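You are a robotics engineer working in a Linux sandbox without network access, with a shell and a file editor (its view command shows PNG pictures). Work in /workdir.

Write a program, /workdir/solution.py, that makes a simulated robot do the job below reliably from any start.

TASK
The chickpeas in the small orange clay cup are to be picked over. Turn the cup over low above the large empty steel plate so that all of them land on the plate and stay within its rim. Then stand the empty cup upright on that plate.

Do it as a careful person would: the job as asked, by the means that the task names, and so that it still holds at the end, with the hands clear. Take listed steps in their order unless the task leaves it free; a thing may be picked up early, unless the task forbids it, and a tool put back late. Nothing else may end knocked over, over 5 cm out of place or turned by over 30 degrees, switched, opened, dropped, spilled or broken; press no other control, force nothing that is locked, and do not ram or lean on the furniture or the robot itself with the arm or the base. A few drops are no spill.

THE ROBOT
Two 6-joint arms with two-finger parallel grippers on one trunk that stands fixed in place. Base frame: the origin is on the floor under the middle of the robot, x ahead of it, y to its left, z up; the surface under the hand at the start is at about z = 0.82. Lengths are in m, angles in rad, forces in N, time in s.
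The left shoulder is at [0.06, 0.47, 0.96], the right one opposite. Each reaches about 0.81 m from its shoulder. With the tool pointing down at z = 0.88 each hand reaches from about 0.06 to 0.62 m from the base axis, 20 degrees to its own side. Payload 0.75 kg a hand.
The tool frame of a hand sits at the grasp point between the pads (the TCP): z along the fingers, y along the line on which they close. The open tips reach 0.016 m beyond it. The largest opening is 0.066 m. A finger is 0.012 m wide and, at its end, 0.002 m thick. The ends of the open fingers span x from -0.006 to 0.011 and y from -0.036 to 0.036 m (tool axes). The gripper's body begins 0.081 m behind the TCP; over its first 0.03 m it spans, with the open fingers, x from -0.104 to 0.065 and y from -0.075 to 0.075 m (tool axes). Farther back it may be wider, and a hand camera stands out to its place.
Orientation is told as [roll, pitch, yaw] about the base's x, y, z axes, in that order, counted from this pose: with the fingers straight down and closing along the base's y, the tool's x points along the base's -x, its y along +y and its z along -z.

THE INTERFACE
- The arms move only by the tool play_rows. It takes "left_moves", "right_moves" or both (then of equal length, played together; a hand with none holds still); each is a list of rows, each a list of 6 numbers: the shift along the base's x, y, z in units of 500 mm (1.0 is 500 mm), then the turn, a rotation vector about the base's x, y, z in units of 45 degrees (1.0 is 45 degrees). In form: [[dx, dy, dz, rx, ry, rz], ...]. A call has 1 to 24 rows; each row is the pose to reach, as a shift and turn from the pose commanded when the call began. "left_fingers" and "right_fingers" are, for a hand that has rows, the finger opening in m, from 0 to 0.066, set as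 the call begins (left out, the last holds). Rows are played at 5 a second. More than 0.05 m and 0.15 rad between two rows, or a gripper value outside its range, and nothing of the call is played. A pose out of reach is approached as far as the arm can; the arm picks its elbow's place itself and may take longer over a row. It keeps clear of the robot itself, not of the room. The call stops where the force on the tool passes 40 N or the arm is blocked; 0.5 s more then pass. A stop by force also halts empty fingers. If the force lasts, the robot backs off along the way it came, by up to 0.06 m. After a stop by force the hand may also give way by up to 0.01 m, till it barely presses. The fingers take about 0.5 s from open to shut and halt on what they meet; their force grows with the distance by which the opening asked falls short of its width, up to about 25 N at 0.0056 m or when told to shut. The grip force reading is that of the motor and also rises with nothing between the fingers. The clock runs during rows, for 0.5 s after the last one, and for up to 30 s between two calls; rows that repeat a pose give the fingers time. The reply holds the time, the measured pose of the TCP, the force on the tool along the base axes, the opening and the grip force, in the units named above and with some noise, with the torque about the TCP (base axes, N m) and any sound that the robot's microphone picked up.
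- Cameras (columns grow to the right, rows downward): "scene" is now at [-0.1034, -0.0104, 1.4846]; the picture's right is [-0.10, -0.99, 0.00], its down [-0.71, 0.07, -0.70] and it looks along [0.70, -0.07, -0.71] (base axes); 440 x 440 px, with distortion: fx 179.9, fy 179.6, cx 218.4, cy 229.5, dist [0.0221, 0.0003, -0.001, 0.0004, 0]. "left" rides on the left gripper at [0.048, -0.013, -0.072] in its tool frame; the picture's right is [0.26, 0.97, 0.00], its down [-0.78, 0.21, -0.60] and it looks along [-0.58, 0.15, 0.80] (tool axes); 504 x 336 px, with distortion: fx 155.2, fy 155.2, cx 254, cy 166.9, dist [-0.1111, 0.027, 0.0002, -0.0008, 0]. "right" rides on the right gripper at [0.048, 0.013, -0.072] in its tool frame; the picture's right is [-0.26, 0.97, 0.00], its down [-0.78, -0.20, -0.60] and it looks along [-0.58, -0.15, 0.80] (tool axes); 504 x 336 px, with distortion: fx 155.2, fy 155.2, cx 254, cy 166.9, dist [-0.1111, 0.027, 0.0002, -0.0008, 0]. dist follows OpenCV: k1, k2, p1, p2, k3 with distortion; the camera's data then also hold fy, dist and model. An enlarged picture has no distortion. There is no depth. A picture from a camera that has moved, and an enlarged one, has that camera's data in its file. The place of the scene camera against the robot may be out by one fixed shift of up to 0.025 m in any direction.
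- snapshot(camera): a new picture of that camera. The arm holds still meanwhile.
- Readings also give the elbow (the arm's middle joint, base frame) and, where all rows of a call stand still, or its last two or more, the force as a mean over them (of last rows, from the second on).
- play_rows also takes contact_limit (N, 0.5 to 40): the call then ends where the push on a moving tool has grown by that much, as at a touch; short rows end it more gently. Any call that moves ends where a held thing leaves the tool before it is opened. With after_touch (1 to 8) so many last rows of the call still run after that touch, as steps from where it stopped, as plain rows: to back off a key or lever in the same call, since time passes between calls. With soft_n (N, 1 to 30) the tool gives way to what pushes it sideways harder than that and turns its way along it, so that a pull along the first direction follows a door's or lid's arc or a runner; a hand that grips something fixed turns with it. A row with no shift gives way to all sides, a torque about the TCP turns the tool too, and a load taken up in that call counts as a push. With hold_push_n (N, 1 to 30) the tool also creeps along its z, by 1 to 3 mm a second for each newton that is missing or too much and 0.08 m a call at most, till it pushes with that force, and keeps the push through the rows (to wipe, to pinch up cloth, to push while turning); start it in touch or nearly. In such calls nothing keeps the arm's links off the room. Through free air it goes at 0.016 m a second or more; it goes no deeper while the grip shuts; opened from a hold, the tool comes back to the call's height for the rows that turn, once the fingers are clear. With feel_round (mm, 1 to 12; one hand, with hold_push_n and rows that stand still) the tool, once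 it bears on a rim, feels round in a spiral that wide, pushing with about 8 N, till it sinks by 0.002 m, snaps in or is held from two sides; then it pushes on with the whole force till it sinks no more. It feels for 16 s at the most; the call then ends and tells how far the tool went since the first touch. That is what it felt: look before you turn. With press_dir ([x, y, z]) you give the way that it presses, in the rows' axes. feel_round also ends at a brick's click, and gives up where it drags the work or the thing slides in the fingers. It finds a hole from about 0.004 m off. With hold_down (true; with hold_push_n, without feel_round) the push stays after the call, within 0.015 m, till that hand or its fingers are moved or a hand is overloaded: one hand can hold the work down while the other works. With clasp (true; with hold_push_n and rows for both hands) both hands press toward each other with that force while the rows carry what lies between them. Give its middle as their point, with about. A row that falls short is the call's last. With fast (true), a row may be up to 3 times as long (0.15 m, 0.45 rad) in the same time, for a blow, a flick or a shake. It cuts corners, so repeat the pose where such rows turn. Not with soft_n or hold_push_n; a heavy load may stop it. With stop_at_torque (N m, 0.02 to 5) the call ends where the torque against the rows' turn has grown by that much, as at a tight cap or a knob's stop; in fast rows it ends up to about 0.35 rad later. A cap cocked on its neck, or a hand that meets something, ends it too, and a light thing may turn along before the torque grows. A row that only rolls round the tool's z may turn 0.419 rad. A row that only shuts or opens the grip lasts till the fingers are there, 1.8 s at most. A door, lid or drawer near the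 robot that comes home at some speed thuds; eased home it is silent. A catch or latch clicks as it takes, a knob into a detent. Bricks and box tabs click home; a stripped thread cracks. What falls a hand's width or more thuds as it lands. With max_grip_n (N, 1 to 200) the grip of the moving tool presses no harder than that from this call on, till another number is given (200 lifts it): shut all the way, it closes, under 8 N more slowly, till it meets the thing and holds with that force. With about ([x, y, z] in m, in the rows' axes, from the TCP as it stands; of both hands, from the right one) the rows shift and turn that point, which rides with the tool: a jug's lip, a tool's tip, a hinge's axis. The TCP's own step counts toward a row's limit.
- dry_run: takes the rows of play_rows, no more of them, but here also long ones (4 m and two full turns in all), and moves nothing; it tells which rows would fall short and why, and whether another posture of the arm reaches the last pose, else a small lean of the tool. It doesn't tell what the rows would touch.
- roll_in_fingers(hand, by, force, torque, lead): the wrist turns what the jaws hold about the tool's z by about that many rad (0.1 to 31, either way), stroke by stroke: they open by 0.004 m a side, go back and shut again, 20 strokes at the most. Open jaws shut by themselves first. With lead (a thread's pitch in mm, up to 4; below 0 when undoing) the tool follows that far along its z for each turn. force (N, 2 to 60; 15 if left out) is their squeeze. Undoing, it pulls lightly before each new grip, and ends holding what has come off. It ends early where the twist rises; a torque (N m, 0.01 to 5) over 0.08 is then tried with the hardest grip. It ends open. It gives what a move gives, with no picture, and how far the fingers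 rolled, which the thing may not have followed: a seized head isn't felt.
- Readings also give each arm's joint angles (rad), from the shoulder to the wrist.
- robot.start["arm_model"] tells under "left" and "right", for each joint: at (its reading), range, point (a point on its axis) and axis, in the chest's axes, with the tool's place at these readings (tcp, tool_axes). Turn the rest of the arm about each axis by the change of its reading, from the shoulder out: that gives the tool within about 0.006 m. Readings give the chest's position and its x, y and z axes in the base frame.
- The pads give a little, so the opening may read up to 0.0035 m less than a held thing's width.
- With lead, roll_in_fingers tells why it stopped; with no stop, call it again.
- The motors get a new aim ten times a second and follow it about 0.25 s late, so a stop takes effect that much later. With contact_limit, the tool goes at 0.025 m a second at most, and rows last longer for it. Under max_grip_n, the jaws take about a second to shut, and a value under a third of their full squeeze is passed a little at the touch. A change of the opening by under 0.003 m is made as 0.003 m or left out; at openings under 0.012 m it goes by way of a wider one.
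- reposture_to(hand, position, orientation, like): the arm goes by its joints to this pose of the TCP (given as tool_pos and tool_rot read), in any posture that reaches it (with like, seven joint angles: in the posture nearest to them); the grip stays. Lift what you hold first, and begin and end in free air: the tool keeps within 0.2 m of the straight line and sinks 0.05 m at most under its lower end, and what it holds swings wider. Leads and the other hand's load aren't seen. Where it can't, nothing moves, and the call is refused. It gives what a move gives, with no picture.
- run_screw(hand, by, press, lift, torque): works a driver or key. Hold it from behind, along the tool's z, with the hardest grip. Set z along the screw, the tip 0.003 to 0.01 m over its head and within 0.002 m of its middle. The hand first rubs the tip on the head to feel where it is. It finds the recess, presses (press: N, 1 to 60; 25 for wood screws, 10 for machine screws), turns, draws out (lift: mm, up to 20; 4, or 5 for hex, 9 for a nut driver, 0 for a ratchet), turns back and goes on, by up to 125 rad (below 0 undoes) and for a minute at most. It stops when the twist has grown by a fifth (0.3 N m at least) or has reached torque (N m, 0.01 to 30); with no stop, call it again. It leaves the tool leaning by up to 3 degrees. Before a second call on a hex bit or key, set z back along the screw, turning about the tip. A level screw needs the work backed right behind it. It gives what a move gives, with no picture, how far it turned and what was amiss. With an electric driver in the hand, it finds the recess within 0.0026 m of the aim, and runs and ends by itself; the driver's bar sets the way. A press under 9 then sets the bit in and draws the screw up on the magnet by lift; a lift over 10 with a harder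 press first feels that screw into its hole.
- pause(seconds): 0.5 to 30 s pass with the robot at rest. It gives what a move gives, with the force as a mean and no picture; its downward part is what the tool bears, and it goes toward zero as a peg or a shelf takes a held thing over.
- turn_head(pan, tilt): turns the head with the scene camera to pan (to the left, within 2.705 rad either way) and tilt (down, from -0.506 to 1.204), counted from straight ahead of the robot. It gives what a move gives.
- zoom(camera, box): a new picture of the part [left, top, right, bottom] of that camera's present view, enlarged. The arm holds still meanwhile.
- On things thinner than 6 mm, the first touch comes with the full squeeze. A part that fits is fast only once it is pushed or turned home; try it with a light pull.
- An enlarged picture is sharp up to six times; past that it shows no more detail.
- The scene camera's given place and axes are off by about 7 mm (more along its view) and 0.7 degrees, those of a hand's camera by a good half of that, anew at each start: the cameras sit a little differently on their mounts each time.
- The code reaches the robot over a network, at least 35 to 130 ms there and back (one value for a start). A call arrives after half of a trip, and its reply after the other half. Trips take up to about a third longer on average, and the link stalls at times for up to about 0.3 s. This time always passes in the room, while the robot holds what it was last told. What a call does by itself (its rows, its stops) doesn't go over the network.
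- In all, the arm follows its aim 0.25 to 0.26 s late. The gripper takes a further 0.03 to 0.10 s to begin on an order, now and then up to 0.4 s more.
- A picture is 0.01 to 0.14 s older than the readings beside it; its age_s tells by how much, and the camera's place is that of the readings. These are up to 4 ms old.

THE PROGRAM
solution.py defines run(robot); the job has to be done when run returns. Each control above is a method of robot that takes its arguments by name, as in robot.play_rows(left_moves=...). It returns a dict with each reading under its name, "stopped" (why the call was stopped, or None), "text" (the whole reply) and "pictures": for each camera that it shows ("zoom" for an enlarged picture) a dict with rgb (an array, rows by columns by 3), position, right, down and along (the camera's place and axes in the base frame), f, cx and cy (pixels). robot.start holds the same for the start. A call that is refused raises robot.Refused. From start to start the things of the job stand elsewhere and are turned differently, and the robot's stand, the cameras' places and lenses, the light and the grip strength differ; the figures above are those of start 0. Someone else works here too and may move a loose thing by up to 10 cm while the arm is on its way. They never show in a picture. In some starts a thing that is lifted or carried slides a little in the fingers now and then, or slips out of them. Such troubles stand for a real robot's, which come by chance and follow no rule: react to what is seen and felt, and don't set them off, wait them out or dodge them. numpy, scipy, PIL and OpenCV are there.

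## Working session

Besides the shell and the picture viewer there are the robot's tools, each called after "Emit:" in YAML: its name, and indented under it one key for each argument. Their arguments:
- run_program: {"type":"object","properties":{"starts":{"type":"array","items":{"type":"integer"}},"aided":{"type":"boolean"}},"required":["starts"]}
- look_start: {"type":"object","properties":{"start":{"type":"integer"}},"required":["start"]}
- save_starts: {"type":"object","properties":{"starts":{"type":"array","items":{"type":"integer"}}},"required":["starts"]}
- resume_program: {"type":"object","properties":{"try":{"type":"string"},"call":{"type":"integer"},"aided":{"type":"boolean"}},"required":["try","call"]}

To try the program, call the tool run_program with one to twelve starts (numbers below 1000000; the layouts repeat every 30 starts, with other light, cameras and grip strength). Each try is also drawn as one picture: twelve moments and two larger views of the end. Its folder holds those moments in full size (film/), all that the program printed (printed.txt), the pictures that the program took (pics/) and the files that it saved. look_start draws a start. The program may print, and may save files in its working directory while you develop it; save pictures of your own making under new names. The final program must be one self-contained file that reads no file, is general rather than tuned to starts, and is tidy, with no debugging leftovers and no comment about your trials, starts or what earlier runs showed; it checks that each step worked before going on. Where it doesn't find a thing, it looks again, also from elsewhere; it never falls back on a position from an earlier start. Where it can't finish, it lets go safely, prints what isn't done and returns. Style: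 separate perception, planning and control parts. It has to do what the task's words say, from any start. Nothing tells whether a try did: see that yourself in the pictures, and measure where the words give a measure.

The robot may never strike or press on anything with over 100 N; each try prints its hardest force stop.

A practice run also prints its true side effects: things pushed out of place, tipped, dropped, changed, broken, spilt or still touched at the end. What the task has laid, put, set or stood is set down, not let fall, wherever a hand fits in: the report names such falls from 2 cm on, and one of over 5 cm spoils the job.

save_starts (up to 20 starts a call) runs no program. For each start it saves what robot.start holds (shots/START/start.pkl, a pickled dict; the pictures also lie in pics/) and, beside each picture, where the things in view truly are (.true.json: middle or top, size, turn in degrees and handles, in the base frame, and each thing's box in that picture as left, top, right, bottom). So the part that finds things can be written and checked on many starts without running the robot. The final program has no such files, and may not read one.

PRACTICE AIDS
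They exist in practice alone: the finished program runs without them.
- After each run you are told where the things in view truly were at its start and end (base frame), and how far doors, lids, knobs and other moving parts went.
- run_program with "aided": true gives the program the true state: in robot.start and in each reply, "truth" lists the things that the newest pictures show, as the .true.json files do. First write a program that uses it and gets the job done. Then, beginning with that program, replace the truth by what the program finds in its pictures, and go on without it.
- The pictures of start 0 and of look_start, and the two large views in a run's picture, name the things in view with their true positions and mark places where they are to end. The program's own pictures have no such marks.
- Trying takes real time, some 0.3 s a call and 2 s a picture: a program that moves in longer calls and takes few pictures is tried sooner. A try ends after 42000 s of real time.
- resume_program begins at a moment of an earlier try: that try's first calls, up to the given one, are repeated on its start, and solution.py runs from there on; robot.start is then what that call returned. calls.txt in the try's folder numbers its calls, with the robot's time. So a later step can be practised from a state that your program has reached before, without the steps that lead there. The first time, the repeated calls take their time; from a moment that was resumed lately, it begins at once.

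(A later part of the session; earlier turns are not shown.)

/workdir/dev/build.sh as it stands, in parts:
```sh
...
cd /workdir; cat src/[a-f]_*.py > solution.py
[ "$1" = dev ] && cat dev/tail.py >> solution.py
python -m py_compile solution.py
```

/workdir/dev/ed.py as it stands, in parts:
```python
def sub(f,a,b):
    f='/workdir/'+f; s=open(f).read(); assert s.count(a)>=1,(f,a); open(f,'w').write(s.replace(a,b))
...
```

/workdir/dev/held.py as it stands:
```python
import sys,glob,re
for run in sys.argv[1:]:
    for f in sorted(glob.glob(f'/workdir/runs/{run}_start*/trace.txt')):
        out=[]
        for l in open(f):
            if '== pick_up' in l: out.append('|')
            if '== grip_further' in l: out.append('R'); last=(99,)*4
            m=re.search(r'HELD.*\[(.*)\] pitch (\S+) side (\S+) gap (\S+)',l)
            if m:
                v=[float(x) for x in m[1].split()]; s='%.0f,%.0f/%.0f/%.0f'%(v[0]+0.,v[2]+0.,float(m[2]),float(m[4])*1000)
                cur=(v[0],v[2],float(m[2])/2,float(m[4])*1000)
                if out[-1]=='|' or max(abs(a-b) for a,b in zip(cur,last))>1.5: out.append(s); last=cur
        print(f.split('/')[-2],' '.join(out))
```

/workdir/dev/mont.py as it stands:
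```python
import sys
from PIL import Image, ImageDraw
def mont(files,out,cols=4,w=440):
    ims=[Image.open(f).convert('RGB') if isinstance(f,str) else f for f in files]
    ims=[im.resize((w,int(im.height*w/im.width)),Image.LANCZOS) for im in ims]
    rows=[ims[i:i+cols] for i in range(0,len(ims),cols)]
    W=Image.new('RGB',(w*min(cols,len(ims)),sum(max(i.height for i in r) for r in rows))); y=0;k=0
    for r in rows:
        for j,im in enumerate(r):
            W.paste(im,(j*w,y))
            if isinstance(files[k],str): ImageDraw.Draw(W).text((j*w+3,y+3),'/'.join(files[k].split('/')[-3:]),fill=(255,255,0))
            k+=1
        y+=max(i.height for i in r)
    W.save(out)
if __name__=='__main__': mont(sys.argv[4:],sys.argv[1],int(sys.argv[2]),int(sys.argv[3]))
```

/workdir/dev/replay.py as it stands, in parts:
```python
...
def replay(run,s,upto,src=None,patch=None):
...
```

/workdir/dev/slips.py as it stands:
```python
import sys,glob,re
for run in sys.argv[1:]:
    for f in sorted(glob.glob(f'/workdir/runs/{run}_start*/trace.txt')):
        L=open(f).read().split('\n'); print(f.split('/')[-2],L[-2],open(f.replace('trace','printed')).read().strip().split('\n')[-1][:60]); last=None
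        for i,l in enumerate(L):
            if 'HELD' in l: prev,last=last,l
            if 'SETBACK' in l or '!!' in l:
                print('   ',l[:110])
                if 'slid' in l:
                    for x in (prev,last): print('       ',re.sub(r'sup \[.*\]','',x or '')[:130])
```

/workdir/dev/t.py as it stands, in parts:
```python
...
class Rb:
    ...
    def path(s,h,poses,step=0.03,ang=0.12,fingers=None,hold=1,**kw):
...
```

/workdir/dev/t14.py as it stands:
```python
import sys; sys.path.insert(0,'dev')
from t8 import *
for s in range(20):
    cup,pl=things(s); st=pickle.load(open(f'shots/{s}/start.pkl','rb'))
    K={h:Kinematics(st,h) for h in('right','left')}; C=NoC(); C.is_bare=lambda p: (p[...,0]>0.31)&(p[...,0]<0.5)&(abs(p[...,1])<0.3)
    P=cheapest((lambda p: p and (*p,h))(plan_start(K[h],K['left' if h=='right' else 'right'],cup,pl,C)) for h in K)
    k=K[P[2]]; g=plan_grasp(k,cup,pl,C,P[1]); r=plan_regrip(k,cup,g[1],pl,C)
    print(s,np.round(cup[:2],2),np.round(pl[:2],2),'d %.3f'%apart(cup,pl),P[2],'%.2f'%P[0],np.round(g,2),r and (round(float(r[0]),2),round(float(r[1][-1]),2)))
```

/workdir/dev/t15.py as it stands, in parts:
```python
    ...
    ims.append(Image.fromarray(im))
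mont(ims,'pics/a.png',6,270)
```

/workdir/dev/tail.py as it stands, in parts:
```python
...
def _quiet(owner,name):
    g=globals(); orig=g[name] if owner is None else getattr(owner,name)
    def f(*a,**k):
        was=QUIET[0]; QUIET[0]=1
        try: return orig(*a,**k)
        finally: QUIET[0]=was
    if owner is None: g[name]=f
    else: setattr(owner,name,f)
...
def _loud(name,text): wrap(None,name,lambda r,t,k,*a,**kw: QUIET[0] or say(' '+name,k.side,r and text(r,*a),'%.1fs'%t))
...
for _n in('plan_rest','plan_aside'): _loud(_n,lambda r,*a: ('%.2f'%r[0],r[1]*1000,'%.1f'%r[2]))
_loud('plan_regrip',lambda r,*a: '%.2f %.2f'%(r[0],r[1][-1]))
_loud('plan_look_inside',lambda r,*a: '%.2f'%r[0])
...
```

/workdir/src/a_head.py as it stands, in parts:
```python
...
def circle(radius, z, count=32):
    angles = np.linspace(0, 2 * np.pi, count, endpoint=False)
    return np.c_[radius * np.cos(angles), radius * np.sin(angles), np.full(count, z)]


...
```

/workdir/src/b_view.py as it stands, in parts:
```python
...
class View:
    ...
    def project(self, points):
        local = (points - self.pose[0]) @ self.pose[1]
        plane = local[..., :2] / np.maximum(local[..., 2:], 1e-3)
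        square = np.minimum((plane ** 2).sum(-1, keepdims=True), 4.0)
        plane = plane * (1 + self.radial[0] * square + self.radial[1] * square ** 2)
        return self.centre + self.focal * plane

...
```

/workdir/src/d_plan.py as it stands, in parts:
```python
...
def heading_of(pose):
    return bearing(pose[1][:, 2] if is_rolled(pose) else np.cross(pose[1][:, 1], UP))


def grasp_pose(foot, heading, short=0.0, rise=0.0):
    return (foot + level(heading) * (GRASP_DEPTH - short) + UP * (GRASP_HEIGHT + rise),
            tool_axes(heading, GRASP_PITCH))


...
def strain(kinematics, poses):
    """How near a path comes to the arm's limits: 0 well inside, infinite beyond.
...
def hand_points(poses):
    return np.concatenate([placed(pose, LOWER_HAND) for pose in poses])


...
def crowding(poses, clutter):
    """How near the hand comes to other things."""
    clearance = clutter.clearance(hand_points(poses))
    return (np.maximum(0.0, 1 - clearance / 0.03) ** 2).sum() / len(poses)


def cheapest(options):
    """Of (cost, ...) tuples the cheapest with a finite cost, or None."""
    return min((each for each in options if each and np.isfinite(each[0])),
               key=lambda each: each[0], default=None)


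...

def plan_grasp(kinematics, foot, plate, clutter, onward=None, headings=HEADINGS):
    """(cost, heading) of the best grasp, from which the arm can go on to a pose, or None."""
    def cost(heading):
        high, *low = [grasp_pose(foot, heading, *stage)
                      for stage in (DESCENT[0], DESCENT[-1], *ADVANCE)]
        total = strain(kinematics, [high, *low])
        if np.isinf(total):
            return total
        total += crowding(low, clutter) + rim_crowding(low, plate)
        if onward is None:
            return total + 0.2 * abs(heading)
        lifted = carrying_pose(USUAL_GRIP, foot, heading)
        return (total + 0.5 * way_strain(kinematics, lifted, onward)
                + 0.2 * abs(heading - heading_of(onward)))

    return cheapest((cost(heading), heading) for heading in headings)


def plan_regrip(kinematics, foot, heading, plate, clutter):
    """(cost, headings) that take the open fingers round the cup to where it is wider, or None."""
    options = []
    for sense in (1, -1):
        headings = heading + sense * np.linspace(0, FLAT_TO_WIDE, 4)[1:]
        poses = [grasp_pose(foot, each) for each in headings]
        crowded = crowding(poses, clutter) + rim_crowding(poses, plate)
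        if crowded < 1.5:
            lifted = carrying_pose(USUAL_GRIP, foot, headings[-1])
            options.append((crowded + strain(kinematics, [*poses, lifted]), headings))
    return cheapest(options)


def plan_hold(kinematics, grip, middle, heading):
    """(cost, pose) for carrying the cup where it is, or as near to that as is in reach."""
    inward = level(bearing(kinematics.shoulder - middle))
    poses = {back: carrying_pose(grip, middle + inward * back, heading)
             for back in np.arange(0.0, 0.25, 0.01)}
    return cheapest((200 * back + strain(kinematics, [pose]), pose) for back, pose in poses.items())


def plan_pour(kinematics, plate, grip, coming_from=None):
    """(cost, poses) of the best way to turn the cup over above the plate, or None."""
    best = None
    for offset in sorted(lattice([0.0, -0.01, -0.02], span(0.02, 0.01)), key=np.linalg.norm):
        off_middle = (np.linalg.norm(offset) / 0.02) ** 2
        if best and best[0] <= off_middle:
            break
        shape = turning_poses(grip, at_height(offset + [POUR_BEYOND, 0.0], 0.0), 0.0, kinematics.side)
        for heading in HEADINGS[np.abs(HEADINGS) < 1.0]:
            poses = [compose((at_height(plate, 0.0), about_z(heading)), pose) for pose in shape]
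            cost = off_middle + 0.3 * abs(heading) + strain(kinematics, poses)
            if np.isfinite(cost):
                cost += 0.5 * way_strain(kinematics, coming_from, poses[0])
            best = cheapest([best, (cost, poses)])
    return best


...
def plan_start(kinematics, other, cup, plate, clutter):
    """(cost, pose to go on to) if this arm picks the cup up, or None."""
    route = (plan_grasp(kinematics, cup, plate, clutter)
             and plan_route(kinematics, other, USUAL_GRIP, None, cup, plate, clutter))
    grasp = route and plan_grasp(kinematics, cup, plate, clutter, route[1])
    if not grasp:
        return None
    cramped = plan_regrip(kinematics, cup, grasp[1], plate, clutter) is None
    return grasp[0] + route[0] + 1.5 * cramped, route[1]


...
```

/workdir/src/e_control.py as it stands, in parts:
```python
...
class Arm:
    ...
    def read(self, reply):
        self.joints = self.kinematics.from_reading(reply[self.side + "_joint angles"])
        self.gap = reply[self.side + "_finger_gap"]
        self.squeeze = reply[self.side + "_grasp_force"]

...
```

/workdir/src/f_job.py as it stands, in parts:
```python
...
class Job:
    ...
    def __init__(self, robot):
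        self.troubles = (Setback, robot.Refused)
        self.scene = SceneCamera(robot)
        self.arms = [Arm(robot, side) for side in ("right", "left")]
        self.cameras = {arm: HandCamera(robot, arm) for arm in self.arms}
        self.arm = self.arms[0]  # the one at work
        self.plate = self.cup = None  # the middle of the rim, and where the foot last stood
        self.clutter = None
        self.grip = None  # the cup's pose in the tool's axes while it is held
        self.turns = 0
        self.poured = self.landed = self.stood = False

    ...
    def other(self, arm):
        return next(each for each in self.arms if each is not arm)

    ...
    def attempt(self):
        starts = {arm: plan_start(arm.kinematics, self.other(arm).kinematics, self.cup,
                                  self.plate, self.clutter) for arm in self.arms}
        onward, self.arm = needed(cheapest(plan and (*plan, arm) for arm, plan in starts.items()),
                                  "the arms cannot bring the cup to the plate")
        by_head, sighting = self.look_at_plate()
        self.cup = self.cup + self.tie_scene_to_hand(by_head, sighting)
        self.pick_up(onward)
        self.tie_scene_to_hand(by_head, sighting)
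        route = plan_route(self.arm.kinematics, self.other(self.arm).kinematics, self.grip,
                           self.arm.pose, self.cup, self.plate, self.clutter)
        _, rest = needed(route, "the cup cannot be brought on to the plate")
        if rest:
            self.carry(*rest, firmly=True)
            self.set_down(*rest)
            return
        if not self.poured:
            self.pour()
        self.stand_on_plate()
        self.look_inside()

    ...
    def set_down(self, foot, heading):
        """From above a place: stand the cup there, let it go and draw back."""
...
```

Emit:
run_program:
  starts: [90,91,92,93,94,95,96,97,98,99,100,101]

```text
start 90: the program ran to its end; ended at 129 s after 105 calls; force stops 0; side effects: none; picture: runs/035_start90/film.png
truly, at the start (base frame, m): clay cup middle [0.561, -0.253, 0.855], turned -98.0 degrees; thali plate middle [0.408, 0.052, 0.833], turned 87.0 degrees; hand mill crank middle [0.64, 0.216, 0.898], turned to -0.0 degrees (shut 0.0, open 360.0); puri press lid middle [0.551, -0.39, 0.857], turned to -0.0 degrees (shut 0.0, open 105.0)
truly, at the end (base frame, m): clay cup middle [0.456, 0.052, 0.859], turned -41.0 degrees; thali plate middle [0.408, 0.052, 0.833], turned 87.0 degrees; puri press lid middle [0.551, -0.39, 0.857], turned to -0.0 degrees (shut 0.0, open 105.0); dough ball middle [0.45, -0.64, 0.839]; thali plate middle [0.45, -0.67, 0.833], turned -180.0 degrees; dough ball middle [0.45, -0.7, 0.839]
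truly, parts that move: hand mill crank turns from 0 (shut) to 360 (open) degrees: -0 at the start, -0 to -0 on the way, -0 at the end; puri press lid turns from 0 (shut) to 105 (open) degrees: -0 at the start, -0 to -0 on the way, -0 at the end; churn paddle turns from 0 (shut) to 360 (open) degrees: -0 at the start, -0 to -0 on the way, -0 at the end; churn crank turns from 0 (shut) to 360 (open) degrees: -0 at the start, -0 to -0 on the way, -0 at the end; churn head slides from 0 (shut) to 140 (open) mm: -0 at the start, -0 to -0 on the way, -0 at the end; utensil drawer slides from 0 (shut) to 336 (open) mm: 0 at the start, 0 to 0 on the way, 0 at the end; masala drawer slides from 0 (shut) to 336 (open) mm: 0 at the start, 0 to 0 on the way, 0 at the end
Done.

start 91: the program ran to its end; ended at 150 s after 113 calls; force stops 0; side effects: none; picture: runs/035_start91/film.png
truly, at the start (base frame, m): clay cup middle [0.446, -0.247, 0.855], turned 70.0 degrees; thali plate middle [0.439, 0.072, 0.833], turned 84.0 degrees; puri press lid middle [0.551, -0.34, 0.857], turned to -0.0 degrees (shut 0.0, open 105.0); churn crank middle [0.73, -0.054, 1.022], turned to -0.0 degrees (shut 0.0, open 360.0); utensil drawer middle [0.493, -0.2, 0.679], slid to 0.0 (shut 0.0, open 0.336); dough ball middle [0.45, -0.59, 0.839]
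truly, at the end (base frame, m): clay cup middle [0.49, 0.07, 0.859], turned 167.0 degrees; thali plate middle [0.439, 0.072, 0.833], turned 84.0 degrees; dough ball middle [0.45, -0.59, 0.839]; thali plate middle [0.45, -0.62, 0.833], turned -180.0 degrees; dough ball middle [0.45, -0.65, 0.839]; puri press lid middle [0.551, -0.34, 0.857], turned to -0.0 degrees (shut 0.0, open 105.0)
truly, parts that move: puri press lid turns from 0 (shut) to 105 (open) degrees: -0 at the start, -0 to -0 on the way, -0 at the end; churn crank turns from 0 (shut) to 360 (open) degrees: -0 at the start, -0 to -0 on the way, -0 at the end; utensil drawer slides from 0 (shut) to 336 (open) mm: 0 at the start, 0 to 0 on the way, 0 at the end; churn paddle turns from 0 (shut) to 360 (open) degrees: -0 at the start, -0 to -0 on the way, -0 at the end; churn head slides from 0 (shut) to 140 (open) mm: -0 at the start, -0 to -0 on the way, -0 at the end; hand mill crank turns from 0 (shut) to 360 (open) degrees: -0 at the start, -0 to -0 on the way, -0 at the end; masala drawer slides from 0 (shut) to 336 (open) mm: 0 at the start, 0 to 0 on the way, 0 at the end
Done.

start 92: the program ran to its end; ended at 135 s after 98 calls; force stops 0; side effects: none; picture: runs/035_start92/film.png
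truly, at the start (base frame, m): clay cup middle [0.415, -0.17, 0.855], turned -135.0 degrees; thali plate middle [0.499, 0.066, 0.833], turned 2.0 degrees
truly, at the end (base frame, m): clay cup middle [0.517, -0.002, 0.859], turned -133.0 degrees; thali plate middle [0.5, 0.065, 0.833], turned 3.0 degrees; dough ball middle [0.5, -0.64, 0.839]; puri press lid middle [0.601, -0.39, 0.857], turned to -0.0 degrees (shut 0.0, open 105.0); thali plate middle [0.5, -0.67, 0.833], turned 180.0 degrees; dough ball middle [0.5, -0.7, 0.839]
truly, parts that move: puri press lid turns from 0 (shut) to 105 (open) degrees: -0 at the start, -0 to -0 on the way, -0 at the end; stove right knob turns from 0 (shut) to 150 (open) degrees: -0 at the start, -0 to -0 on the way, -0 at the end; churn paddle turns from 0 (shut) to 360 (open) degrees: -0 at the start, -0 to -0 on the way, -0 at the end; churn crank turns from 0 (shut) to 360 (open) degrees: -0 at the start, -0 to -0 on the way, -0 at the end; churn head slides from 0 (shut) to 140 (open) mm: -0 at the start, -0 to -0 on the way, -0 at the end; hand mill crank turns from 0 (shut) to 360 (open) degrees: -0 at the start, -0 to -0 on the way, -0 at the end; utensil drawer slides from 0 (shut) to 336 (open) mm: 0 at the start, 0 to 0 on the way, 0 at the end; masala drawer slides from 0 (shut) to 336 (open) mm: 0 at the start, 0 to 0 on the way, 0 at the end
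Done.

start 93: the program ran to its end; ended at 206 s after 166 calls; force stops 0; side effects: none; picture: runs/035_start93/film.png
truly, at the start (base frame, m): clay cup middle [0.476, -0.252, 0.855], turned -83.0 degrees; thali plate middle [0.467, 0.103, 0.833], turned 86.0 degrees; puri press lid middle [0.601, -0.34, 0.857], turned to -0.0 degrees (shut 0.0, open 105.0)
truly, at the end (base frame, m): clay cup middle [0.527, 0.125, 0.859], turned -2.0 degrees; thali plate middle [0.467, 0.103, 0.833], turned 86.0 degrees; dough ball middle [0.5, -0.59, 0.839]; thali plate middle [0.5, -0.62, 0.833], turned -180.0 degrees; dough ball middle [0.5, -0.65, 0.839]; puri press lid middle [0.601, -0.34, 0.857], turned to -0.0 degrees (shut 0.0, open 105.0)
truly, parts that move: puri press lid turns from 0 (shut) to 105 (open) degrees: -0 at the start, -0 to -0 on the way, -0 at the end; churn paddle turns from 0 (shut) to 360 (open) degrees: -0 at the start, -0 to -0 on the way, -0 at the end; churn crank turns from 0 (shut) to 360 (open) degrees: -0 at the start, -0 to -0 on the way, -0 at the end; churn head slides from 0 (shut) to 140 (open) mm: -0 at the start, -0 to -0 on the way, -0 at the end; utensil drawer slides from 0 (shut) to 336 (open) mm: 0 at the start, 0 to 0 on the way, 0 at the end; hand mill crank turns from 0 (shut) to 360 (open) degrees: -0 at the start, -0 to -0 on the way, -0 at the end; masala drawer slides from 0 (shut) to 336 (open) mm: 0 at the start, 0 to 0 on the way, 0 at the end
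Done.

start 94: the program ran to its end; ended at 209 s after 168 calls; force stops 0; side effects: none; picture: runs/035_start94/film.png
truly, at the start (base frame, m): clay cup middle [0.416, -0.165, 0.855], turned 160.0 degrees; thali plate middle [0.414, 0.073, 0.833], turned 77.0 degrees; puri press lid middle [0.551, -0.39, 0.857], turned to -0.0 degrees (shut 0.0, open 105.0); hand mill crank middle [0.64, 0.216, 0.898], turned to -0.0 degrees (shut 0.0, open 360.0); churn crank middle [0.73, -0.104, 1.022], turned to -0.0 degrees (shut 0.0, open 360.0)
truly, at the end (base frame, m): clay cup middle [0.464, 0.049, 0.859], turned -175.0 degrees; thali plate middle [0.414, 0.073, 0.833], turned 77.0 degrees; dough ball middle [0.45, -0.64, 0.839]; puri press lid middle [0.551, -0.39, 0.857], turned to -0.0 degrees (shut 0.0, open 105.0); thali plate middle [0.45, -0.67, 0.833], turned -180.0 degrees; dough ball middle [0.45, -0.7, 0.839]
truly, parts that move: puri press lid turns from 0 (shut) to 105 (open) degrees: -0 at the start, -0 to -0 on the way, -0 at the end; hand mill crank turns from 0 (shut) to 360 (open) degrees: -0 at the start, -0 to -0 on the way, -0 at the end; churn crank turns from 0 (shut) to 360 (open) degrees: -0 at the start, -0 to -0 on the way, -0 at the end; churn paddle turns from 0 (shut) to 360 (open) degrees: -0 at the start, -0 to -0 on the way, -0 at the end; churn head slides from 0 (shut) to 140 (open) mm: -0 at the start, -0 to -0 on the way, -0 at the end; utensil drawer slides from 0 (shut) to 336 (open) mm: 0 at the start, 0 to 0 on the way, 0 at the end; masala drawer slides from 0 (shut) to 336 (open) mm: 0 at the start, 0 to 0 on the way, 0 at the end
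Setback: the cup has slid in the fingers
Done.

start 95: the program ran to its end; ended at 142 s after 114 calls; force stops 0; side effects: none; picture: runs/035_start95/film.png
truly, at the start (base frame, m): clay cup middle [0.29, -0.082, 0.855], turned 140.0 degrees; thali plate middle [0.36, 0.247, 0.833], turned 3.0 degrees; hand mill crank middle [0.59, 0.266, 0.898], turned to -0.0 degrees (shut 0.0, open 360.0); churn crank middle [0.68, -0.054, 1.022], turned to -0.0 degrees (shut 0.0, open 360.0); churn pot middle [0.65, 0.0, 0.906], turned 180.0 degrees; churn paddle middle [0.65, 0.0, 0.889], turned to -0.0 degrees (shut 0.0, open 360.0); churn head middle [0.702, 0.0, 1.066], slid to -0.0 (shut 0.0, open 0.14); masala drawer middle [0.444, 0.38, 0.679], slid to 0.0 (shut 0.0, open 0.336); puri press lid middle [0.501, -0.34, 0.857], turned to -0.0 degrees (shut 0.0, open 105.0)
truly, at the end (base frame, m): clay cup middle [0.422, 0.257, 0.859], turned -177.0 degrees; thali plate middle [0.36, 0.247, 0.833], turned 3.0 degrees; dough ball middle [0.4, -0.59, 0.839]; puri press lid middle [0.501, -0.34, 0.857], turned to -0.0 degrees (shut 0.0, open 105.0); thali plate middle [0.4, -0.62, 0.833], turned 180.0 degrees; dough ball middle [0.4, -0.65, 0.839]; hand mill crank middle [0.59, 0.266, 0.898], turned to -0.0 degrees (shut 0.0, open 360.0)
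truly, parts that move: hand mill crank turns from 0 (shut) to 360 (open) degrees: -0 at the start, -0 to -0 on the way, -0 at the end; churn crank turns from 0 (shut) to 360 (open) degrees: -0 at the start, -0 to -0 on the way, -0 at the end; churn paddle turns from 0 (shut) to 360 (open) degrees: -0 at the start, -0 to -0 on the way, -0 at the end; churn head slides from 0 (shut) to 140 (open) mm: -0 at the start, -0 to -0 on the way, -0 at the end; masala drawer slides from 0 (shut) to 336 (open) mm: 0 at the start, 0 to 0 on the way, 0 at the end; puri press lid turns from 0 (shut) to 105 (open) degrees: -0 at the start, -0 to -0 on the way, -0 at the end; utensil drawer slides from 0 (shut) to 336 (open) mm: 0 at the start, 0 to 0 on the way, 0 at the end
Done.

start 96: the program ran to its end; ended at 127 s after 98 calls; force stops 0; side effects: none; picture: runs/035_start96/film.png
truly, at the start (base frame, m): clay cup middle [0.591, -0.128, 0.855], turned 50.0 degrees; thali plate middle [0.46, 0.067, 0.833], turned 179.0 degrees; lime half middle [0.48, -0.82, 0.83], turned 180.0 degrees; dough ball middle [0.5, -0.65, 0.839]; thali plate middle [0.5, -0.62, 0.833], turned 180.0 degrees; lime half middle [0.48, -0.875, 0.83], turned 180.0 degrees; dough ball middle [0.5, -0.59, 0.839]; lime half middle [0.48, -0.93, 0.83], turned 180.0 degrees; lime press ram middle [0.73, -0.86, 1.072], slid to -0.0 (shut 0.0, open 0.064)
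truly, at the end (base frame, m): clay cup middle [0.508, 0.034, 0.859], turned 77.0 degrees; thali plate middle [0.46, 0.067, 0.833], turned 179.0 degrees; dough ball middle [0.5, -0.59, 0.839]; thali plate middle [0.5, -0.62, 0.833], turned 180.0 degrees; dough ball middle [0.5, -0.65, 0.839]; puri press lid middle [0.601, -0.34, 0.857], turned to -0.0 degrees (shut 0.0, open 105.0)
truly, parts that move: lime press ram slides from 0 (shut) to 64 (open) mm: -0 at the start, -0 to -0 on the way, -0 at the end; puri press lid turns from 0 (shut) to 105 (open) degrees: -0 at the start, -0 to -0 on the way, -0 at the end; churn paddle turns from 0 (shut) to 360 (open) degrees: -0 at the start, -0 to -0 on the way, -0 at the end; churn crank turns from 0 (shut) to 360 (open) degrees: -0 at the start, -0 to -0 on the way, -0 at the end; utensil drawer slides from 0 (shut) to 336 (open) mm: 0 at the start, 0 to 0 on the way, 0 at the end; churn head slides from 0 (shut) to 140 (open) mm: -0 at the start, -0 to -0 on the way, -0 at the end; hand mill crank turns from 0 (shut) to 360 (open) degrees: -0 at the start, -0 to -0 on the way, -0 at the end; masala drawer slides from 0 (shut) to 336 (open) mm: 0 at the start, 0 to 0 on the way, 0 at the end
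Done.

start 97: the program ran to its end; ended at 676 s after 492 calls; force stops 0; side effects: none; picture: runs/035_start97/film.png
truly, at the start (base frame, m): clay cup middle [0.413, -0.181, 0.855], turned -95.0 degrees; thali plate middle [0.408, 0.293, 0.833], turned 2.0 degrees; hand mill crank middle [0.64, 0.316, 0.898], turned to -0.0 degrees (shut 0.0, open 360.0); puri press lid middle [0.551, -0.29, 0.857], turned to -0.0 degrees (shut 0.0, open 105.0); churn pot middle [0.7, 0.05, 0.906], turned 180.0 degrees; churn paddle middle [0.7, 0.05, 0.889], turned to -0.0 degrees (shut 0.0, open 360.0); churn head middle [0.752, 0.05, 1.066], slid to -0.0 (shut 0.0, open 0.14); churn crank middle [0.73, -0.004, 1.022], turned to -0.0 degrees (shut 0.0, open 360.0)
truly, at the end (base frame, m): clay cup middle [0.468, 0.302, 0.859], turned -24.0 degrees; thali plate middle [0.408, 0.293, 0.833], turned 2.0 degrees; dough ball middle [0.45, -0.54, 0.839]; thali plate middle [0.45, -0.57, 0.833], turned -180.0 degrees; dough ball middle [0.45, -0.6, 0.839]; puri press lid middle [0.551, -0.29, 0.857], turned to -0.0 degrees (shut 0.0, open 105.0); hand mill crank middle [0.64, 0.316, 0.898], turned to -0.0 degrees (shut 0.0, open 360.0)
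truly, parts that move: hand mill crank turns from 0 (shut) to 360 (open) degrees: -0 at the start, -0 to -0 on the way, -0 at the end; puri press lid turns from 0 (shut) to 105 (open) degrees: -0 at the start, -0 to -0 on the way, -0 at the end; churn paddle turns from 0 (shut) to 360 (open) degrees: -0 at the start, -0 to -0 on the way, -0 at the end; churn head slides from 0 (shut) to 140 (open) mm: -0 at the start, -0 to -0 on the way, -0 at the end; churn crank turns from 0 (shut) to 360 (open) degrees: -0 at the start, -0 to -0 on the way, -0 at the end; utensil drawer slides from 0 (shut) to 336 (open) mm: 0 at the start, 0 to 0 on the way, 0 at the end; masala drawer slides from 0 (shut) to 336 (open) mm: 0 at the start, 0 to 0 on the way, 0 at the end
Done.

start 98: the program ran to its end; ended at 127 s after 103 calls; force stops 0; side effects: none; picture: runs/035_start98/film.png
truly, at the start (base frame, m): clay cup middle [0.346, -0.158, 0.855], turned 93.0 degrees; thali plate middle [0.426, 0.124, 0.833], turned -100.0 degrees; puri press lid middle [0.551, -0.34, 0.857], turned to -0.0 degrees (shut 0.0, open 105.0); hand mill crank middle [0.64, 0.266, 0.898], turned to -0.0 degrees (shut 0.0, open 360.0)
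truly, at the end (base frame, m): clay cup middle [0.477, 0.114, 0.859], turned 132.0 degrees; thali plate middle [0.426, 0.124, 0.833], turned -100.0 degrees; dough ball middle [0.45, -0.59, 0.839]; thali plate middle [0.45, -0.62, 0.833], turned 180.0 degrees; dough ball middle [0.45, -0.65, 0.839]; puri press lid middle [0.551, -0.34, 0.857], turned to -0.0 degrees (shut 0.0, open 105.0)
truly, parts that move: puri press lid turns from 0 (shut) to 105 (open) degrees: -0 at the start, -0 to -0 on the way, -0 at the end; hand mill crank turns from 0 (shut) to 360 (open) degrees: -0 at the start, -0 to -0 on the way, -0 at the end; churn paddle turns from 0 (shut) to 360 (open) degrees: -0 at the start, -0 to -0 on the way, -0 at the end; churn head slides from 0 (shut) to 140 (open) mm: -0 at the start, -0 to -0 on the way, -0 at the end; churn crank turns from 0 (shut) to 360 (open) degrees: -0 at the start, -0 to -0 on the way, -0 at the end; masala drawer slides from 0 (shut) to 336 (open) mm: 0 at the start, 0 to 0 on the way, 0 at the end; utensil drawer slides from 0 (shut) to 336 (open) mm: 0 at the start, 0 to 0 on the way, 0 at the end
Done.

start 99: the program ran to its end; ended at 760 s after 477 calls; force stops 0; side effects: none; picture: runs/035_start99/film.png
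truly, at the start (base frame, m): clay cup middle [0.495, -0.183, 0.855], turned 126.0 degrees; thali plate middle [0.412, 0.129, 0.833], turned -83.0 degrees; puri press lid middle [0.551, -0.29, 0.857], turned to -0.0 degrees (shut 0.0, open 105.0)
truly, at the end (base frame, m): clay cup middle [0.409, -0.086, 0.855], turned 137.0 degrees; thali plate middle [0.412, 0.129, 0.833], turned -83.0 degrees; dough ball middle [0.45, -0.54, 0.839]; thali plate middle [0.45, -0.57, 0.833], turned 180.0 degrees; dough ball middle [0.45, -0.6, 0.839]; puri press lid middle [0.551, -0.29, 0.857], turned to -0.0 degrees (shut 0.0, open 105.0); hand mill crank middle [0.64, 0.316, 0.898], turned to -0.0 degrees (shut 0.0, open 360.0)
truly, parts that move: puri press lid turns from 0 (shut) to 105 (open) degrees: -0 at the start, -0 to -0 on the way, -0 at the end; hand mill crank turns from 0 (shut) to 360 (open) degrees: -0 at the start, -0 to -0 on the way, -0 at the end; churn crank turns from 0 (shut) to 360 (open) degrees: -0 at the start, -0 to -0 on the way, -0 at the end; churn paddle turns from 0 (shut) to 360 (open) degrees: -0 at the start, -0 to -0 on the way, -0 at the end; churn head slides from 0 (shut) to 140 (open) mm: -0 at the start, -0 to -0 on the way, -0 at the end; utensil drawer slides from 0 (shut) to 336 (open) mm: 0 at the start, 0 to 0 on the way, 0 at the end
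Not done: pouring all the chickpeas onto the plate, standing the empty cup on the plate.

start 100: the program ran to its end; ended at 193 s after 164 calls; force stops 0; side effects: none; picture: runs/035_start100/film.png
truly, at the start (base frame, m): clay cup middle [0.537, -0.054, 0.855], turned 68.0 degrees; thali plate middle [0.396, 0.17, 0.833], turned -92.0 degrees; hand mill crank middle [0.64, 0.316, 0.898], turned to -0.0 degrees (shut 0.0, open 360.0); puri press lid middle [0.551, -0.29, 0.857], turned to -0.0 degrees (shut 0.0, open 105.0)
truly, at the end (base frame, m): clay cup middle [0.436, 0.22, 0.859], turned 124.0 degrees; thali plate middle [0.396, 0.17, 0.833], turned -92.0 degrees; dough ball middle [0.45, -0.54, 0.839]; thali plate middle [0.45, -0.57, 0.833], turned -180.0 degrees; dough ball middle [0.45, -0.6, 0.839]; puri press lid middle [0.551, -0.29, 0.857], turned to -0.0 degrees (shut 0.0, open 105.0); hand mill crank middle [0.64, 0.316, 0.898], turned to -0.0 degrees (shut 0.0, open 360.0)
truly, parts that move: hand mill crank turns from 0 (shut) to 360 (open) degrees: -0 at the start, -0 to -0 on the way, -0 at the end; puri press lid turns from 0 (shut) to 105 (open) degrees: -0 at the start, -0 to -0 on the way, -0 at the end; churn paddle turns from 0 (shut) to 360 (open) degrees: -0 at the start, -0 to -0 on the way, -0 at the end; churn crank turns from 0 (shut) to 360 (open) degrees: -0 at the start, -0 to -0 on the way, -0 at the end; utensil drawer slides from 0 (shut) to 336 (open) mm: 0 at the start, 0 to 0 on the way, 0 at the end; churn head slides from 0 (shut) to 140 (open) mm: -0 at the start, -0 to -0 on the way, -0 at the end; masala drawer slides from 0 (shut) to 336 (open) mm: 0 at the start, 0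 to 0 on the way, 0 at the end
Done.

start 101: the program ran to its end; ended at 192 s after 155 calls; force stops 0; side effects: none; picture: runs/035_start101/film.png
truly, at the start (base frame, m): clay cup middle [0.375, -0.24, 0.855], turned -29.0 degrees; thali plate middle [0.352, 0.132, 0.833], turned 93.0 degrees; puri press lid middle [0.501, -0.39, 0.857], turned to -0.0 degrees (shut 0.0, open 105.0); churn crank middle [0.68, -0.104, 1.022], turned to -0.0 degrees (shut 0.0, open 360.0); hand mill crank middle [0.59, 0.216, 0.898], turned to -0.0 degrees (shut 0.0, open 360.0); churn pot middle [0.65, -0.05, 0.906], turned 180.0 degrees; churn head middle [0.702, -0.05, 1.066], slid to -0.0 (shut 0.0, open 0.14); churn paddle middle [0.65, -0.05, 0.889], turned to -0.0 degrees (shut 0.0, open 360.0); utensil drawer middle [0.443, -0.25, 0.679], slid to 0.0 (shut 0.0, open 0.336)
truly, at the end (base frame, m): clay cup middle [0.411, 0.16, 0.859], turned 15.0 degrees; thali plate middle [0.352, 0.132, 0.833], turned 93.0 degrees; puri press lid middle [0.501, -0.39, 0.857], turned to -0.0 degrees (shut 0.0, open 105.0); dough ball middle [0.4, -0.64, 0.839]; thali plate middle [0.4, -0.67, 0.833], turned -180.0 degrees; dough ball middle [0.4, -0.7, 0.839]; hand mill crank middle [0.59, 0.216, 0.898], turned to -0.0 degrees (shut 0.0, open 360.0)
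truly, parts that move: puri press lid turns from 0 (shut) to 105 (open) degrees: -0 at the start, -0 to -0 on the way, -0 at the end; churn crank turns from 0 (shut) to 360 (open) degrees: -0 at the start, -0 to -0 on the way, -0 at the end; hand mill crank turns from 0 (shut) to 360 (open) degrees: -0 at the start, -0 to -0 on the way, -0 at the end; churn head slides from 0 (shut) to 140 (open) mm: -0 at the start, -0 to -0 on the way, -0 at the end; churn paddle turns from 0 (shut) to 360 (open) degrees: -0 at the start, -0 to -0 on the way, -0 at the end; utensil drawer slides from 0 (shut) to 336 (open) mm: 0 at the start, 0 to 0 on the way, 0 at the end; masala drawer slides from 0 (shut) to 336 (open) mm: 0 at the start, 0 to 0 on the way, 0 at the end
Done.
```

```bash
cd /workdir && for s in 99 97; do echo == $s; grep "plan_start\|plan_route" runs/035_start$s/trace.txt | cut -c1-120 | head -14; done; python dev/held.py 035 | cut -c1-200; python dev/slips.py 035 | grep -A3 "start94"
```

```text
== 99
[9]  plan_start -1.0 ('3.87', array([450.2, 121.6, 895. ])) 1.2s
[9]  plan_start 1.0 None 0.0s
[40]  plan_route -1.0 ('2.84', array([ 434.5, -116.5,  893.2]), 'RELAY -0.6') 1.0s
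[60]  plan_start -1.0 ('2.47', array([ 437.4, -106.2,  895. ])) 0.7s
[60]  plan_start 1.0 ('2.77', array([462.9, 115.1, 895. ])) 0.5s
[89]  plan_route -1.0 ('2.36', array([ 436.4, -104.4,  894.9]), 'RELAY 0.0') 0.7s
[107]  plan_start -1.0 ('2.50', array([ 437.9, -106.6,  895. ])) 0.7s
[107]  plan_start 1.0 ('2.80', array([462.8, 115.1, 895. ])) 0.4s
[136]  plan_route -1.0 ('2.40', array([ 438.2, -105.4,  895.2]), 'RELAY 0.0') 0.5s
[154]  plan_start -1.0 ('2.42', array([ 437.8, -104.4,  895. ])) 0.6s
[154]  plan_start 1.0 ('2.72', array([462.3, 115.9, 895. ])) 0.5s
[183]  plan_route -1.0 ('2.37', array([ 438.8, -103. ,  895.5]), 'RELAY 0.0') 0.5s
[201]  plan_start -1.0 ('2.40', array([ 439.1, -102.5,  895. ])) 0.6s
[201]  plan_start 1.0 ('2.70', array([462.5, 116.4, 895. ])) 0.5s
== 97
[9]  plan_start -1.0 ('1.72', array([446.8, -62.2, 895. ])) 0.9s
[9]  plan_start 1.0 None 0.0s
[38]  plan_route -1.0 ('1.72', array([434.4, -62.3, 895.3]), 'RELAY 0.0') 0.6s
[58]  plan_start -1.0 ('1.33', array([433.4, -62.1, 895. ])) 0.6s
[58]  plan_start 1.0 ('1.63', array([446.2, 290.8, 895. ])) 0.5s
[87]  plan_route -1.0 ('1.33', array([434.5, -61.5, 894.9]), 'RELAY 0.0') 0.8s
[105]  plan_start -1.0 ('1.33', array([433.8, -61.4, 895. ])) 0.5s
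[105]  plan_start 1.0 ('1.63', array([445.6, 291.4, 895. ])) 0.4s
[134]  plan_route -1.0 ('1.33', array([435.6, -61.4, 895.9]), 'RELAY 0.0') 0.4s
[152]  plan_start -1.0 ('1.33', array([433.5, -61. , 895. ])) 0.5s
[152]  plan_start 1.0 ('1.63', array([444.9, 291.5, 895. ])) 0.5s
[181]  plan_route -1.0 ('1.33', array([435.4, -60.8, 894.8]), 'RELAY 0.0') 0.4s
[199]  plan_start -1.0 ('1.33', array([433.8, -61.6, 895. ])) 0.6s
[199]  plan_start 1.0 ('1.63', array([446. , 291.5, 895. ])) 0.5s
035_start100 | -0,0/41/52 R 1,1/42/56 | -1,1/40/54 R -1,-1/41/55
035_start101 | -1,-1/41/54 R 1,-1/41/56 | -2,-0/41/56
035_start90 | -1,-0/40/52 R -1,-0/40/52
035_start91 | -2,0/41/52 R -0,-0/39/56 -1,-1/42/56
035_start92 | -1,1/41/56 -0,7/47/51 -1,8/47/50 -2,10/52/49 -0,8/54/49
035_start93 | -1,-1/41/54 R 0,0/41/56 | -1,-0/41/53 R 0,0/41/56 -0,1/46/54
035_start94 | -0,-0/41/52 R -1,0/41/56 -4,-27/40/59 | -2,-1/41/54 R -2,1/41/55 -1,1/44/52
035_start95 | -2,1/41/53 R -0,-1/41/56 -2,-0/45/53 -2,0/46/52 -3,2/48/51
035_start96 | -2,-1/41/55
035_start97 | -1,-1/41/56 | -1,-0/42/56 | -1,-1/42/56 | -1,-0/42/56 | -0,-0/42/56 | -1,-1/41/56 | -1,-1/41/56 | -1,-0/42/56 | -2,0/40/52 R -0,-1/40/56
035_start98 | -2,0/40/56
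035_start99 | -2,1/41/55 | -2,0/40/56 | -2,-0/40/56 | -2,-1/40/56 | -1,2/40/56 | -1,0/40/56 | -2,-1/40/56 | -2,-1/40/56 | -1,-0/40/56 | -1,1/40/56
035_start94 [168] end t=206.4 Done.
    [47] SETBACK the cup has slid in the fingers
        [45]   HELD t=44.7 mid(f,l,up) [-1.2  0.5  0.2] pitch 41.4 side 0.4 gap 0.0558 sq 32.5  tilt 1 1.2s
        [47]   HELD t=47.7 mid(f,l,up) [ -3.7   0.4 -26.7] pitch 40.5 side -0.6 gap 0.0592 sq 32.8  tilt 1 1.0s
```

```bash
cd /workdir && grep -n -A16 "grip_further" runs/035_start90/trace.txt | cut -c1-170; cat > /tmp/e.py <<'E'
import sys; sys.path.insert(0,'/workdir/dev')
from ed import *
s=open('/workdir/src/d_plan.py').read()
i=s.index('def plan_regrip'); j=s.index('def plan_hold'); reg=s[i:j]; s=s[:i]+s[j:]
s=s.replace('def plan_grasp(',reg+'def plan_grasp(')
open('/workdir/src/d_plan.py','w').write(s)
sub('src/d_plan.py','''    return cheapest((cost(heading), heading) for heading in headings)
''','''    best = None
    for total, heading in sorted((cost(heading), heading) for heading in headings):
        if total >= (best[0] if best else np.inf):
            break
        regrip = plan_regrip(kinematics, foot, heading, plate, clutter)
        best = cheapest([best, (total + (0.25 * regrip[0] if regrip else 1.0), heading)])
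    return best
''')
sub('src/d_plan.py','''    if not grasp:
        return None
    cramped = plan_regrip(kinematics, cup, grasp[1], plate, clutter) is None
    return grasp[0] + route[0] + 1.5 * cramped, route[1]
''','''    return grasp and (grasp[0] + route[0], route[1])
''')
sub('src/f_job.py','''        starts = {arm: plan_start(arm.kinematics, self.other(arm).kinematics, self.cup,
                                  self.plate, self.clutter) for arm in self.arms}
''','''        arms, self.takers = self.takers, self.arms
        starts = {arm: plan_start(arm.kinematics, self.other(arm).kinematics, self.cup,
                                  self.plate, self.clutter) for arm in arms}
''')
sub('src/f_job.py','''            self.set_down(*rest)
            return
''','''            self.set_down(*rest)
            self.takers = [self.other(self.arm)]
            return
''')
sub('src/f_job.py','''        self.arm = self.arms[0]  # the one at work
''','''        self.arm = self.arms[0]  # the one at work
        self.takers = self.arms  # those that may pick the cup up next
''')
sub('dev/tail.py',"_loud('plan_regrip',lambda r,*a: '%.2f %.2f'%(r[0],r[1][-1]))","_quiet(None,'plan_grasp'); _loud('plan_grasp',lambda r,*a: np.round(r[:2],2).tolist()); _loud('plan_regrip',lambda r,*a: '%.2f %.2f'%(r[0],r[1][-1]))")
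E
python /tmp/e.py; dev/build.sh; time python dev/t14.py
```

```text
64:[38] == grip_further_round t=34.1
65-[38]  plan_regrip -1.0 None 0.0s
66-[38] == hold_up t=34.1
67-[39]   move t=36.8 right [ 583. -268.  895.] err(f,l,z) [-0.4 -1.4  0.3] ang [ 0.1  0.3 -0.6] bend 1.02 str 0.819 gap 0.0523 F [-0.7, 0.3, -10.5] lag2 [2.6 1.5]
68-[40]   HELD t=36.8 mid(f,l,up) [-1.4 -0.9 -0.1] pitch 40.0 side -0.0 gap 0.0523 sq 33.1 sup [0.94, 0.94, 0.57, None, None, 0.94] tilt 0 1.0s
69-[40]  plan_route -1.0 ('0.12', array([446.5,  60.4, 895.1]), None) 0.1s
70-[40] == pour t=36.8
71-[40] == bring_over_plate t=36.8
72-[41]     fit ('0.84', array([413.7,  46.9, 846. ]), 'tilt 0.0') 0.3s
73-[42]     fit ('0.82', array([414. ,  46.9, 846. ]), 'tilt 0.0') 0.2s
74-[42]  plan_pour -1.0 ('0.12', array([32.2, 13.6, 49.1]), '0.40') 0.1s
75-[42] == carry t=36.8
76-[43]   move t=40.5 right [ 548. -186.  896.] err(f,l,z) [-0.6  0.2  0.4] ang [ 0.4 -0.1 -0.3] bend 0.93 str 0.804 gap 0.0523 F [15.2, 14.9, -5.6] lag2 [1.4 0.3]
77-[44]   HELD t=40.5 mid(f,l,up) [-1.3 -0.7 -0.1] pitch 40.3 side -0.1 gap 0.0523 sq 32.9 sup [0.97, 0.97, 0.6, 0.79, None, 0.96] tilt 1 1.3s
78-[45]   move t=43.6 right [ 515. -104.  894.] err(f,l,z) [ 0.4 -0.3 -1.4] ang [-0.2  0.1  0.4] bend 0.83 str 0.811 gap 0.0523 F [-13.2, -14.9, 1.2] lag2 [1.4 1.4]
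79-[46]   HELD t=43.6 mid(f,l,up) [-1.4 -0.5 -0.1] pitch 40.3 side -0.4 gap 0.0523 sq 33.2 sup [0.94, 0.94, 0.96, 0.57, None, 0.96] tilt 0 1.1s
80-[47]   move t=46.6 right [480. -22. 893.] err(f,l,z) [-0.7 -0.1 -1.6] ang [-0.1  0.2 -0.1] bend 0.75 str 0.839 gap 0.0523 F [-11.3, -15.8, 0.6] lag2 [3. 3.]
0 [ 0.56 -0.25] [0.41 0.05] d 0.341 right 0.24 [ 0.12 -0.2 ] (0.0, -0.59)
1 [ 0.45 -0.25] [0.44 0.07] d 0.319 right 1.59 [ 0.45 -0.1 ] (0.0, -0.49)
2 [ 0.42 -0.17] [0.5  0.07] d 0.251 right 3.74 [0.95 0.  ] (0.0, -0.39)
3 [ 0.48 -0.25] [0.47 0.1 ] d 0.355 right 4.67 [ 1.  -0.2] (0.0, -0.59)
4 [ 0.42 -0.16] [0.41 0.07] d 0.238 right 0.72 [0.16 0.1 ] (0.0, -0.29)
5 [ 0.29 -0.08] [0.36 0.25] d 0.336 left 0.04 [ 0.04 -0.2 ] (0.0, -0.59)
6 [ 0.59 -0.13] [0.46 0.07] d 0.235 right 2.39 [ 0.83 -0.1 ] (0.93, 0.29)
7 [ 0.41 -0.18] [0.41 0.29] d 0.474 right 1.89 [0. 0.] (0.0, -0.39)
8 [ 0.35 -0.16] [0.43 0.12] d 0.293 left 2.38 [ 2.38 -0.8 ] (1.82, -1.19)
9 [ 0.5  -0.18] [0.41 0.13] d 0.323 right 2.72 [0. 0.] (0.0, -0.39)
10 [ 0.54 -0.05] [0.4  0.17] d 0.265 right 2.14 [0.23 0.  ] (0.75, 0.39)
11 [ 0.38 -0.24] [0.35 0.13] d 0.373 right 2.19 [0.59 0.  ] (0.0, -0.39)
12 [ 0.47 -0.07] [0.48 0.16] d 0.237 left 1.68 [ 1.68 -0.4 ] (1.7, -0.79)
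13 [ 0.47 -0.22] [0.41 0.02] d 0.249 right 0.09 [ 0.05 -0.1 ] (0.0, -0.49)
14 [ 0.53 -0.15] [0.41 0.06] d 0.248 right 0.49 [0.17 0.  ] (0.0, -0.39)
15 [ 0.3  -0.09] [0.4  0.18] d 0.294 left 0.11 [ 0.11 -0.3 ] (0.21, -0.69)
16 [ 0.5  -0.06] [0.44 0.13] d 0.209 right 2.31 [0.04 0.2 ] (0.0, -0.19)
17 [ 0.49 -0.23] [0.41 0.14] d 0.373 right 2.53 [ 0.02 -0.1 ] (0.0, -0.49)
18 [ 0.49 -0.16] [0.49 0.12] d 0.286 right 2.32 [0. 0.] (0.0, -0.39)
19 [ 0.43 -0.13] [0.43 0.16] d 0.289 right 1.67 [0. 0.] (0.0, -0.39)
real	0m17.692s
user	0m16.188s
sys	0m0.224s
```

```bash
cd /workdir && cat dev/replay.py; grep -h "plan_grasp\|plan_regrip\|plan_start" runs/035_start9[0-8]/trace.txt runs/035_start10*/trace.txt | grep -v "start.*None" | cut -c1-90 | grep -v "start 1.0 ('1.6\|start -1.0 ('1.33" | awk '{printf "%s; ", $0} /plan_regrip/ {print ""}' | sed 's/array([^)]*)//g; s/ [0-9.]*s;/;/g' | cut -c1-330
```

```text
"""replay(run,start,upto) -> (namespace, job): re-runs that try's solution.py on its logged replies up to call `upto`."""
import pickle,numpy as np
class Stop(BaseException): pass
def replay(run,s,upto,src=None,patch=None):
    LOG,F=pickle.load(open(f'/workdir/runs/{run}_start{s}/log.pkl','rb'))
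    code=open(src or f'/workdir/runs/{run}_start{s}/solution.py').read().split('# ---- development logging')[0]
    import sys,types; m=types.ModuleType('sol'); sys.modules['sol']=m; ns=m.__dict__; exec(code,ns)
    if patch: patch(ns)
    class R:
        start=LOG[0][2]; i=0
        class Refused(Exception): pass
        def __getattr__(self,n):
            def f(**k):
                R.i+=1
                if R.i>upto or R.i>=len(LOG): raise Stop
                assert LOG[R.i][0]==n,(R.i,n,LOG[R.i][0]); return LOG[R.i][2]
            return f
    job=ns['Job'](R())
    try: job.do()
    except Stop: pass
    return ns,job
[9]  plan_start -1.0 ('4.50', ); [17]  plan_grasp -1.0 [2.09, -0.6]; [38]  plan_regrip -1.0 None; 
[9]  plan_start -1.0 ('2.09', ); [17]  plan_grasp -1.0 [0.71, -0.7]; [38]  plan_regrip -1.0 0.02 -1.09; 
[9]  plan_start -1.0 ('3.91', ); [17]  plan_grasp -1.0 [0.9, 0.1]; [9]  plan_start -1.0 ('3.83', ); [17]  plan_grasp -1.0 [1.04, -0.4]; [36]  plan_regrip -1.0 0.06 -0.79; 
[67]  plan_start -1.0 ('3.38', ); [67]  plan_start 1.0 ('2.18', ); [75]  plan_grasp 1.0 [2.19, -0.6]; [94]  plan_regrip 1.0 2.87 -0.99; 
[9]  plan_start -1.0 ('1.14', ); [17]  plan_grasp -1.0 [0.3, 0.1]; [36]  plan_regrip -1.0 0.00 -0.29; 
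[68]  plan_start -1.0 ('0.74', ); [76]  plan_grasp -1.0 [0.17, 0.1]; [95]  plan_regrip -1.0 0.00 -0.29; 
[9]  plan_start -1.0 ('1.28', ); [9]  plan_start 1.0 ('0.06', ); [17]  plan_grasp 1.0 [0.04, -0.2]; [36]  plan_regrip 1.0 0.00 -0.59; 
[9]  plan_start -1.0 ('1.73', ); [17]  plan_grasp -1.0 [0.53, 0.0]; [9]  plan_start -1.0 ('1.72', ); [17]  plan_grasp -1.0 [0.02, -0.1]; [66]  plan_grasp -1.0 [0.0, 0.0]; [113]  plan_grasp -1.0 [0.0, 0.0]; [160]  plan_grasp -1.0 [0.0, 0.0]; [207]  plan_grasp -1.0 [0.0, 0.0]; [254]  plan_grasp -1.0 [0.0, 0.0]; [304]  plan_grasp -
[9]  plan_start -1.0 ('4.39', ); [9]  plan_start 1.0 ('2.59', ); [17]  plan_grasp 1.0 [1.68, -0.7]; [9]  plan_start -1.0 ('1.71', ); [9]  plan_start 1.0 ('3.41', ); [17]  plan_grasp -1.0 [0.03, 0.0]; [36]  plan_regrip -1.0 0.81 0.39; 
[68]  plan_start -1.0 ('1.28', ); [68]  plan_start 1.0 ('0.06', ); [76]  plan_grasp 1.0 [0.06, -0.3]; [95]  plan_regrip 1.0 0.96 -0.69; 
[9]  plan_start -1.0 ('0.88', ); [17]  plan_grasp -1.0 [0.19, 0.0]; [36]  plan_regrip -1.0 0.00 -0.39; 
[67]  plan_start -1.0 ('1.28', ); [67]  plan_start 1.0 ('0.08', ); [75]  plan_grasp 1.0 [0.08, -0.4]; 
```

```bash
cd /workdir && cat > /tmp/t.py <<'E'
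import sys; sys.path.insert(0,'dev')
from replay import *
from mont import mont
from PIL import Image
import cv2
np.set_printoptions(suppress=True,linewidth=200,precision=2)
ims=[]
for s,up in((90,38),(91,38),(93,36),(99,38)):
    ns,job=replay('035',s,up); globals().update({k:v for k,v in ns.items() if not k.startswith('__')})
    H=np.arange(-1.2,.61,.2); print(s,H)
    print('  crowd',np.array([crowding([grasp_pose(job.cup,h)],job.clutter) for h in H]),'\n  strain',np.array([strain(job.arm.kinematics,[grasp_pose(job.cup,h)]) for h in H]))
    v,bare,room=job.clutter.maps[0]; im=v.rgb.copy(); im[room<0]=im[room<0]*.7+[76,0,0]; im=np.ascontiguousarray(im.astype(np.uint8))
    for h,c in((heading_of(job.arm.pose),(0,255,0)),(heading_of(job.arm.pose)-.39,(0,0,255))):
        for u in v.project(hand_points([grasp_pose(job.cup,h)])-job.clutter.shift): cv2.circle(im,tuple(u.astype(int)),3,c,-1)
    ims.append(Image.fromarray(im))
mont(ims,'pics/a.png',4,400)
E
python /tmp/t.py
```

```text
90 [-1.2 -1.  -0.8 -0.6 -0.4 -0.2 -0.   0.2  0.4  0.6]
  crowd [ 2.04  2.8   3.66  4.81  6.1   9.57 15.19 21.54 26.42 23.46] 
  strain [1.51 0.25 0.   0.   0.   0.   0.65  inf  inf  inf]
91 [-1.2 -1.  -0.8 -0.6 -0.4 -0.2 -0.   0.2  0.4  0.6]
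  crowd [0.   0.   0.06 0.13 0.29 0.69 2.23 5.21 6.42 6.48] 
  strain [0.   0.   0.   0.   0.   0.   0.05 0.6  1.    inf]
93 [-1.2 -1.  -0.8 -0.6 -0.4 -0.2 -0.   0.2  0.4  0.6]
  crowd [0.07 0.   0.04 0.11 0.22 0.73 2.09 4.11 4.93 4.06] 
  strain [0.   0.   0.   0.   0.   0.   0.22 0.79  inf  inf]
99 [-1.2 -1.  -0.8 -0.6 -0.4 -0.2 -0.   0.2  0.4  0.6]
  crowd [ 0.22  0.38  0.47  1.13  3.1   7.1  11.18 14.63 15.47 18.29] 
  strain [1.32 0.11 0.   0.   0.   0.   0.07 0.78  inf  inf]
```

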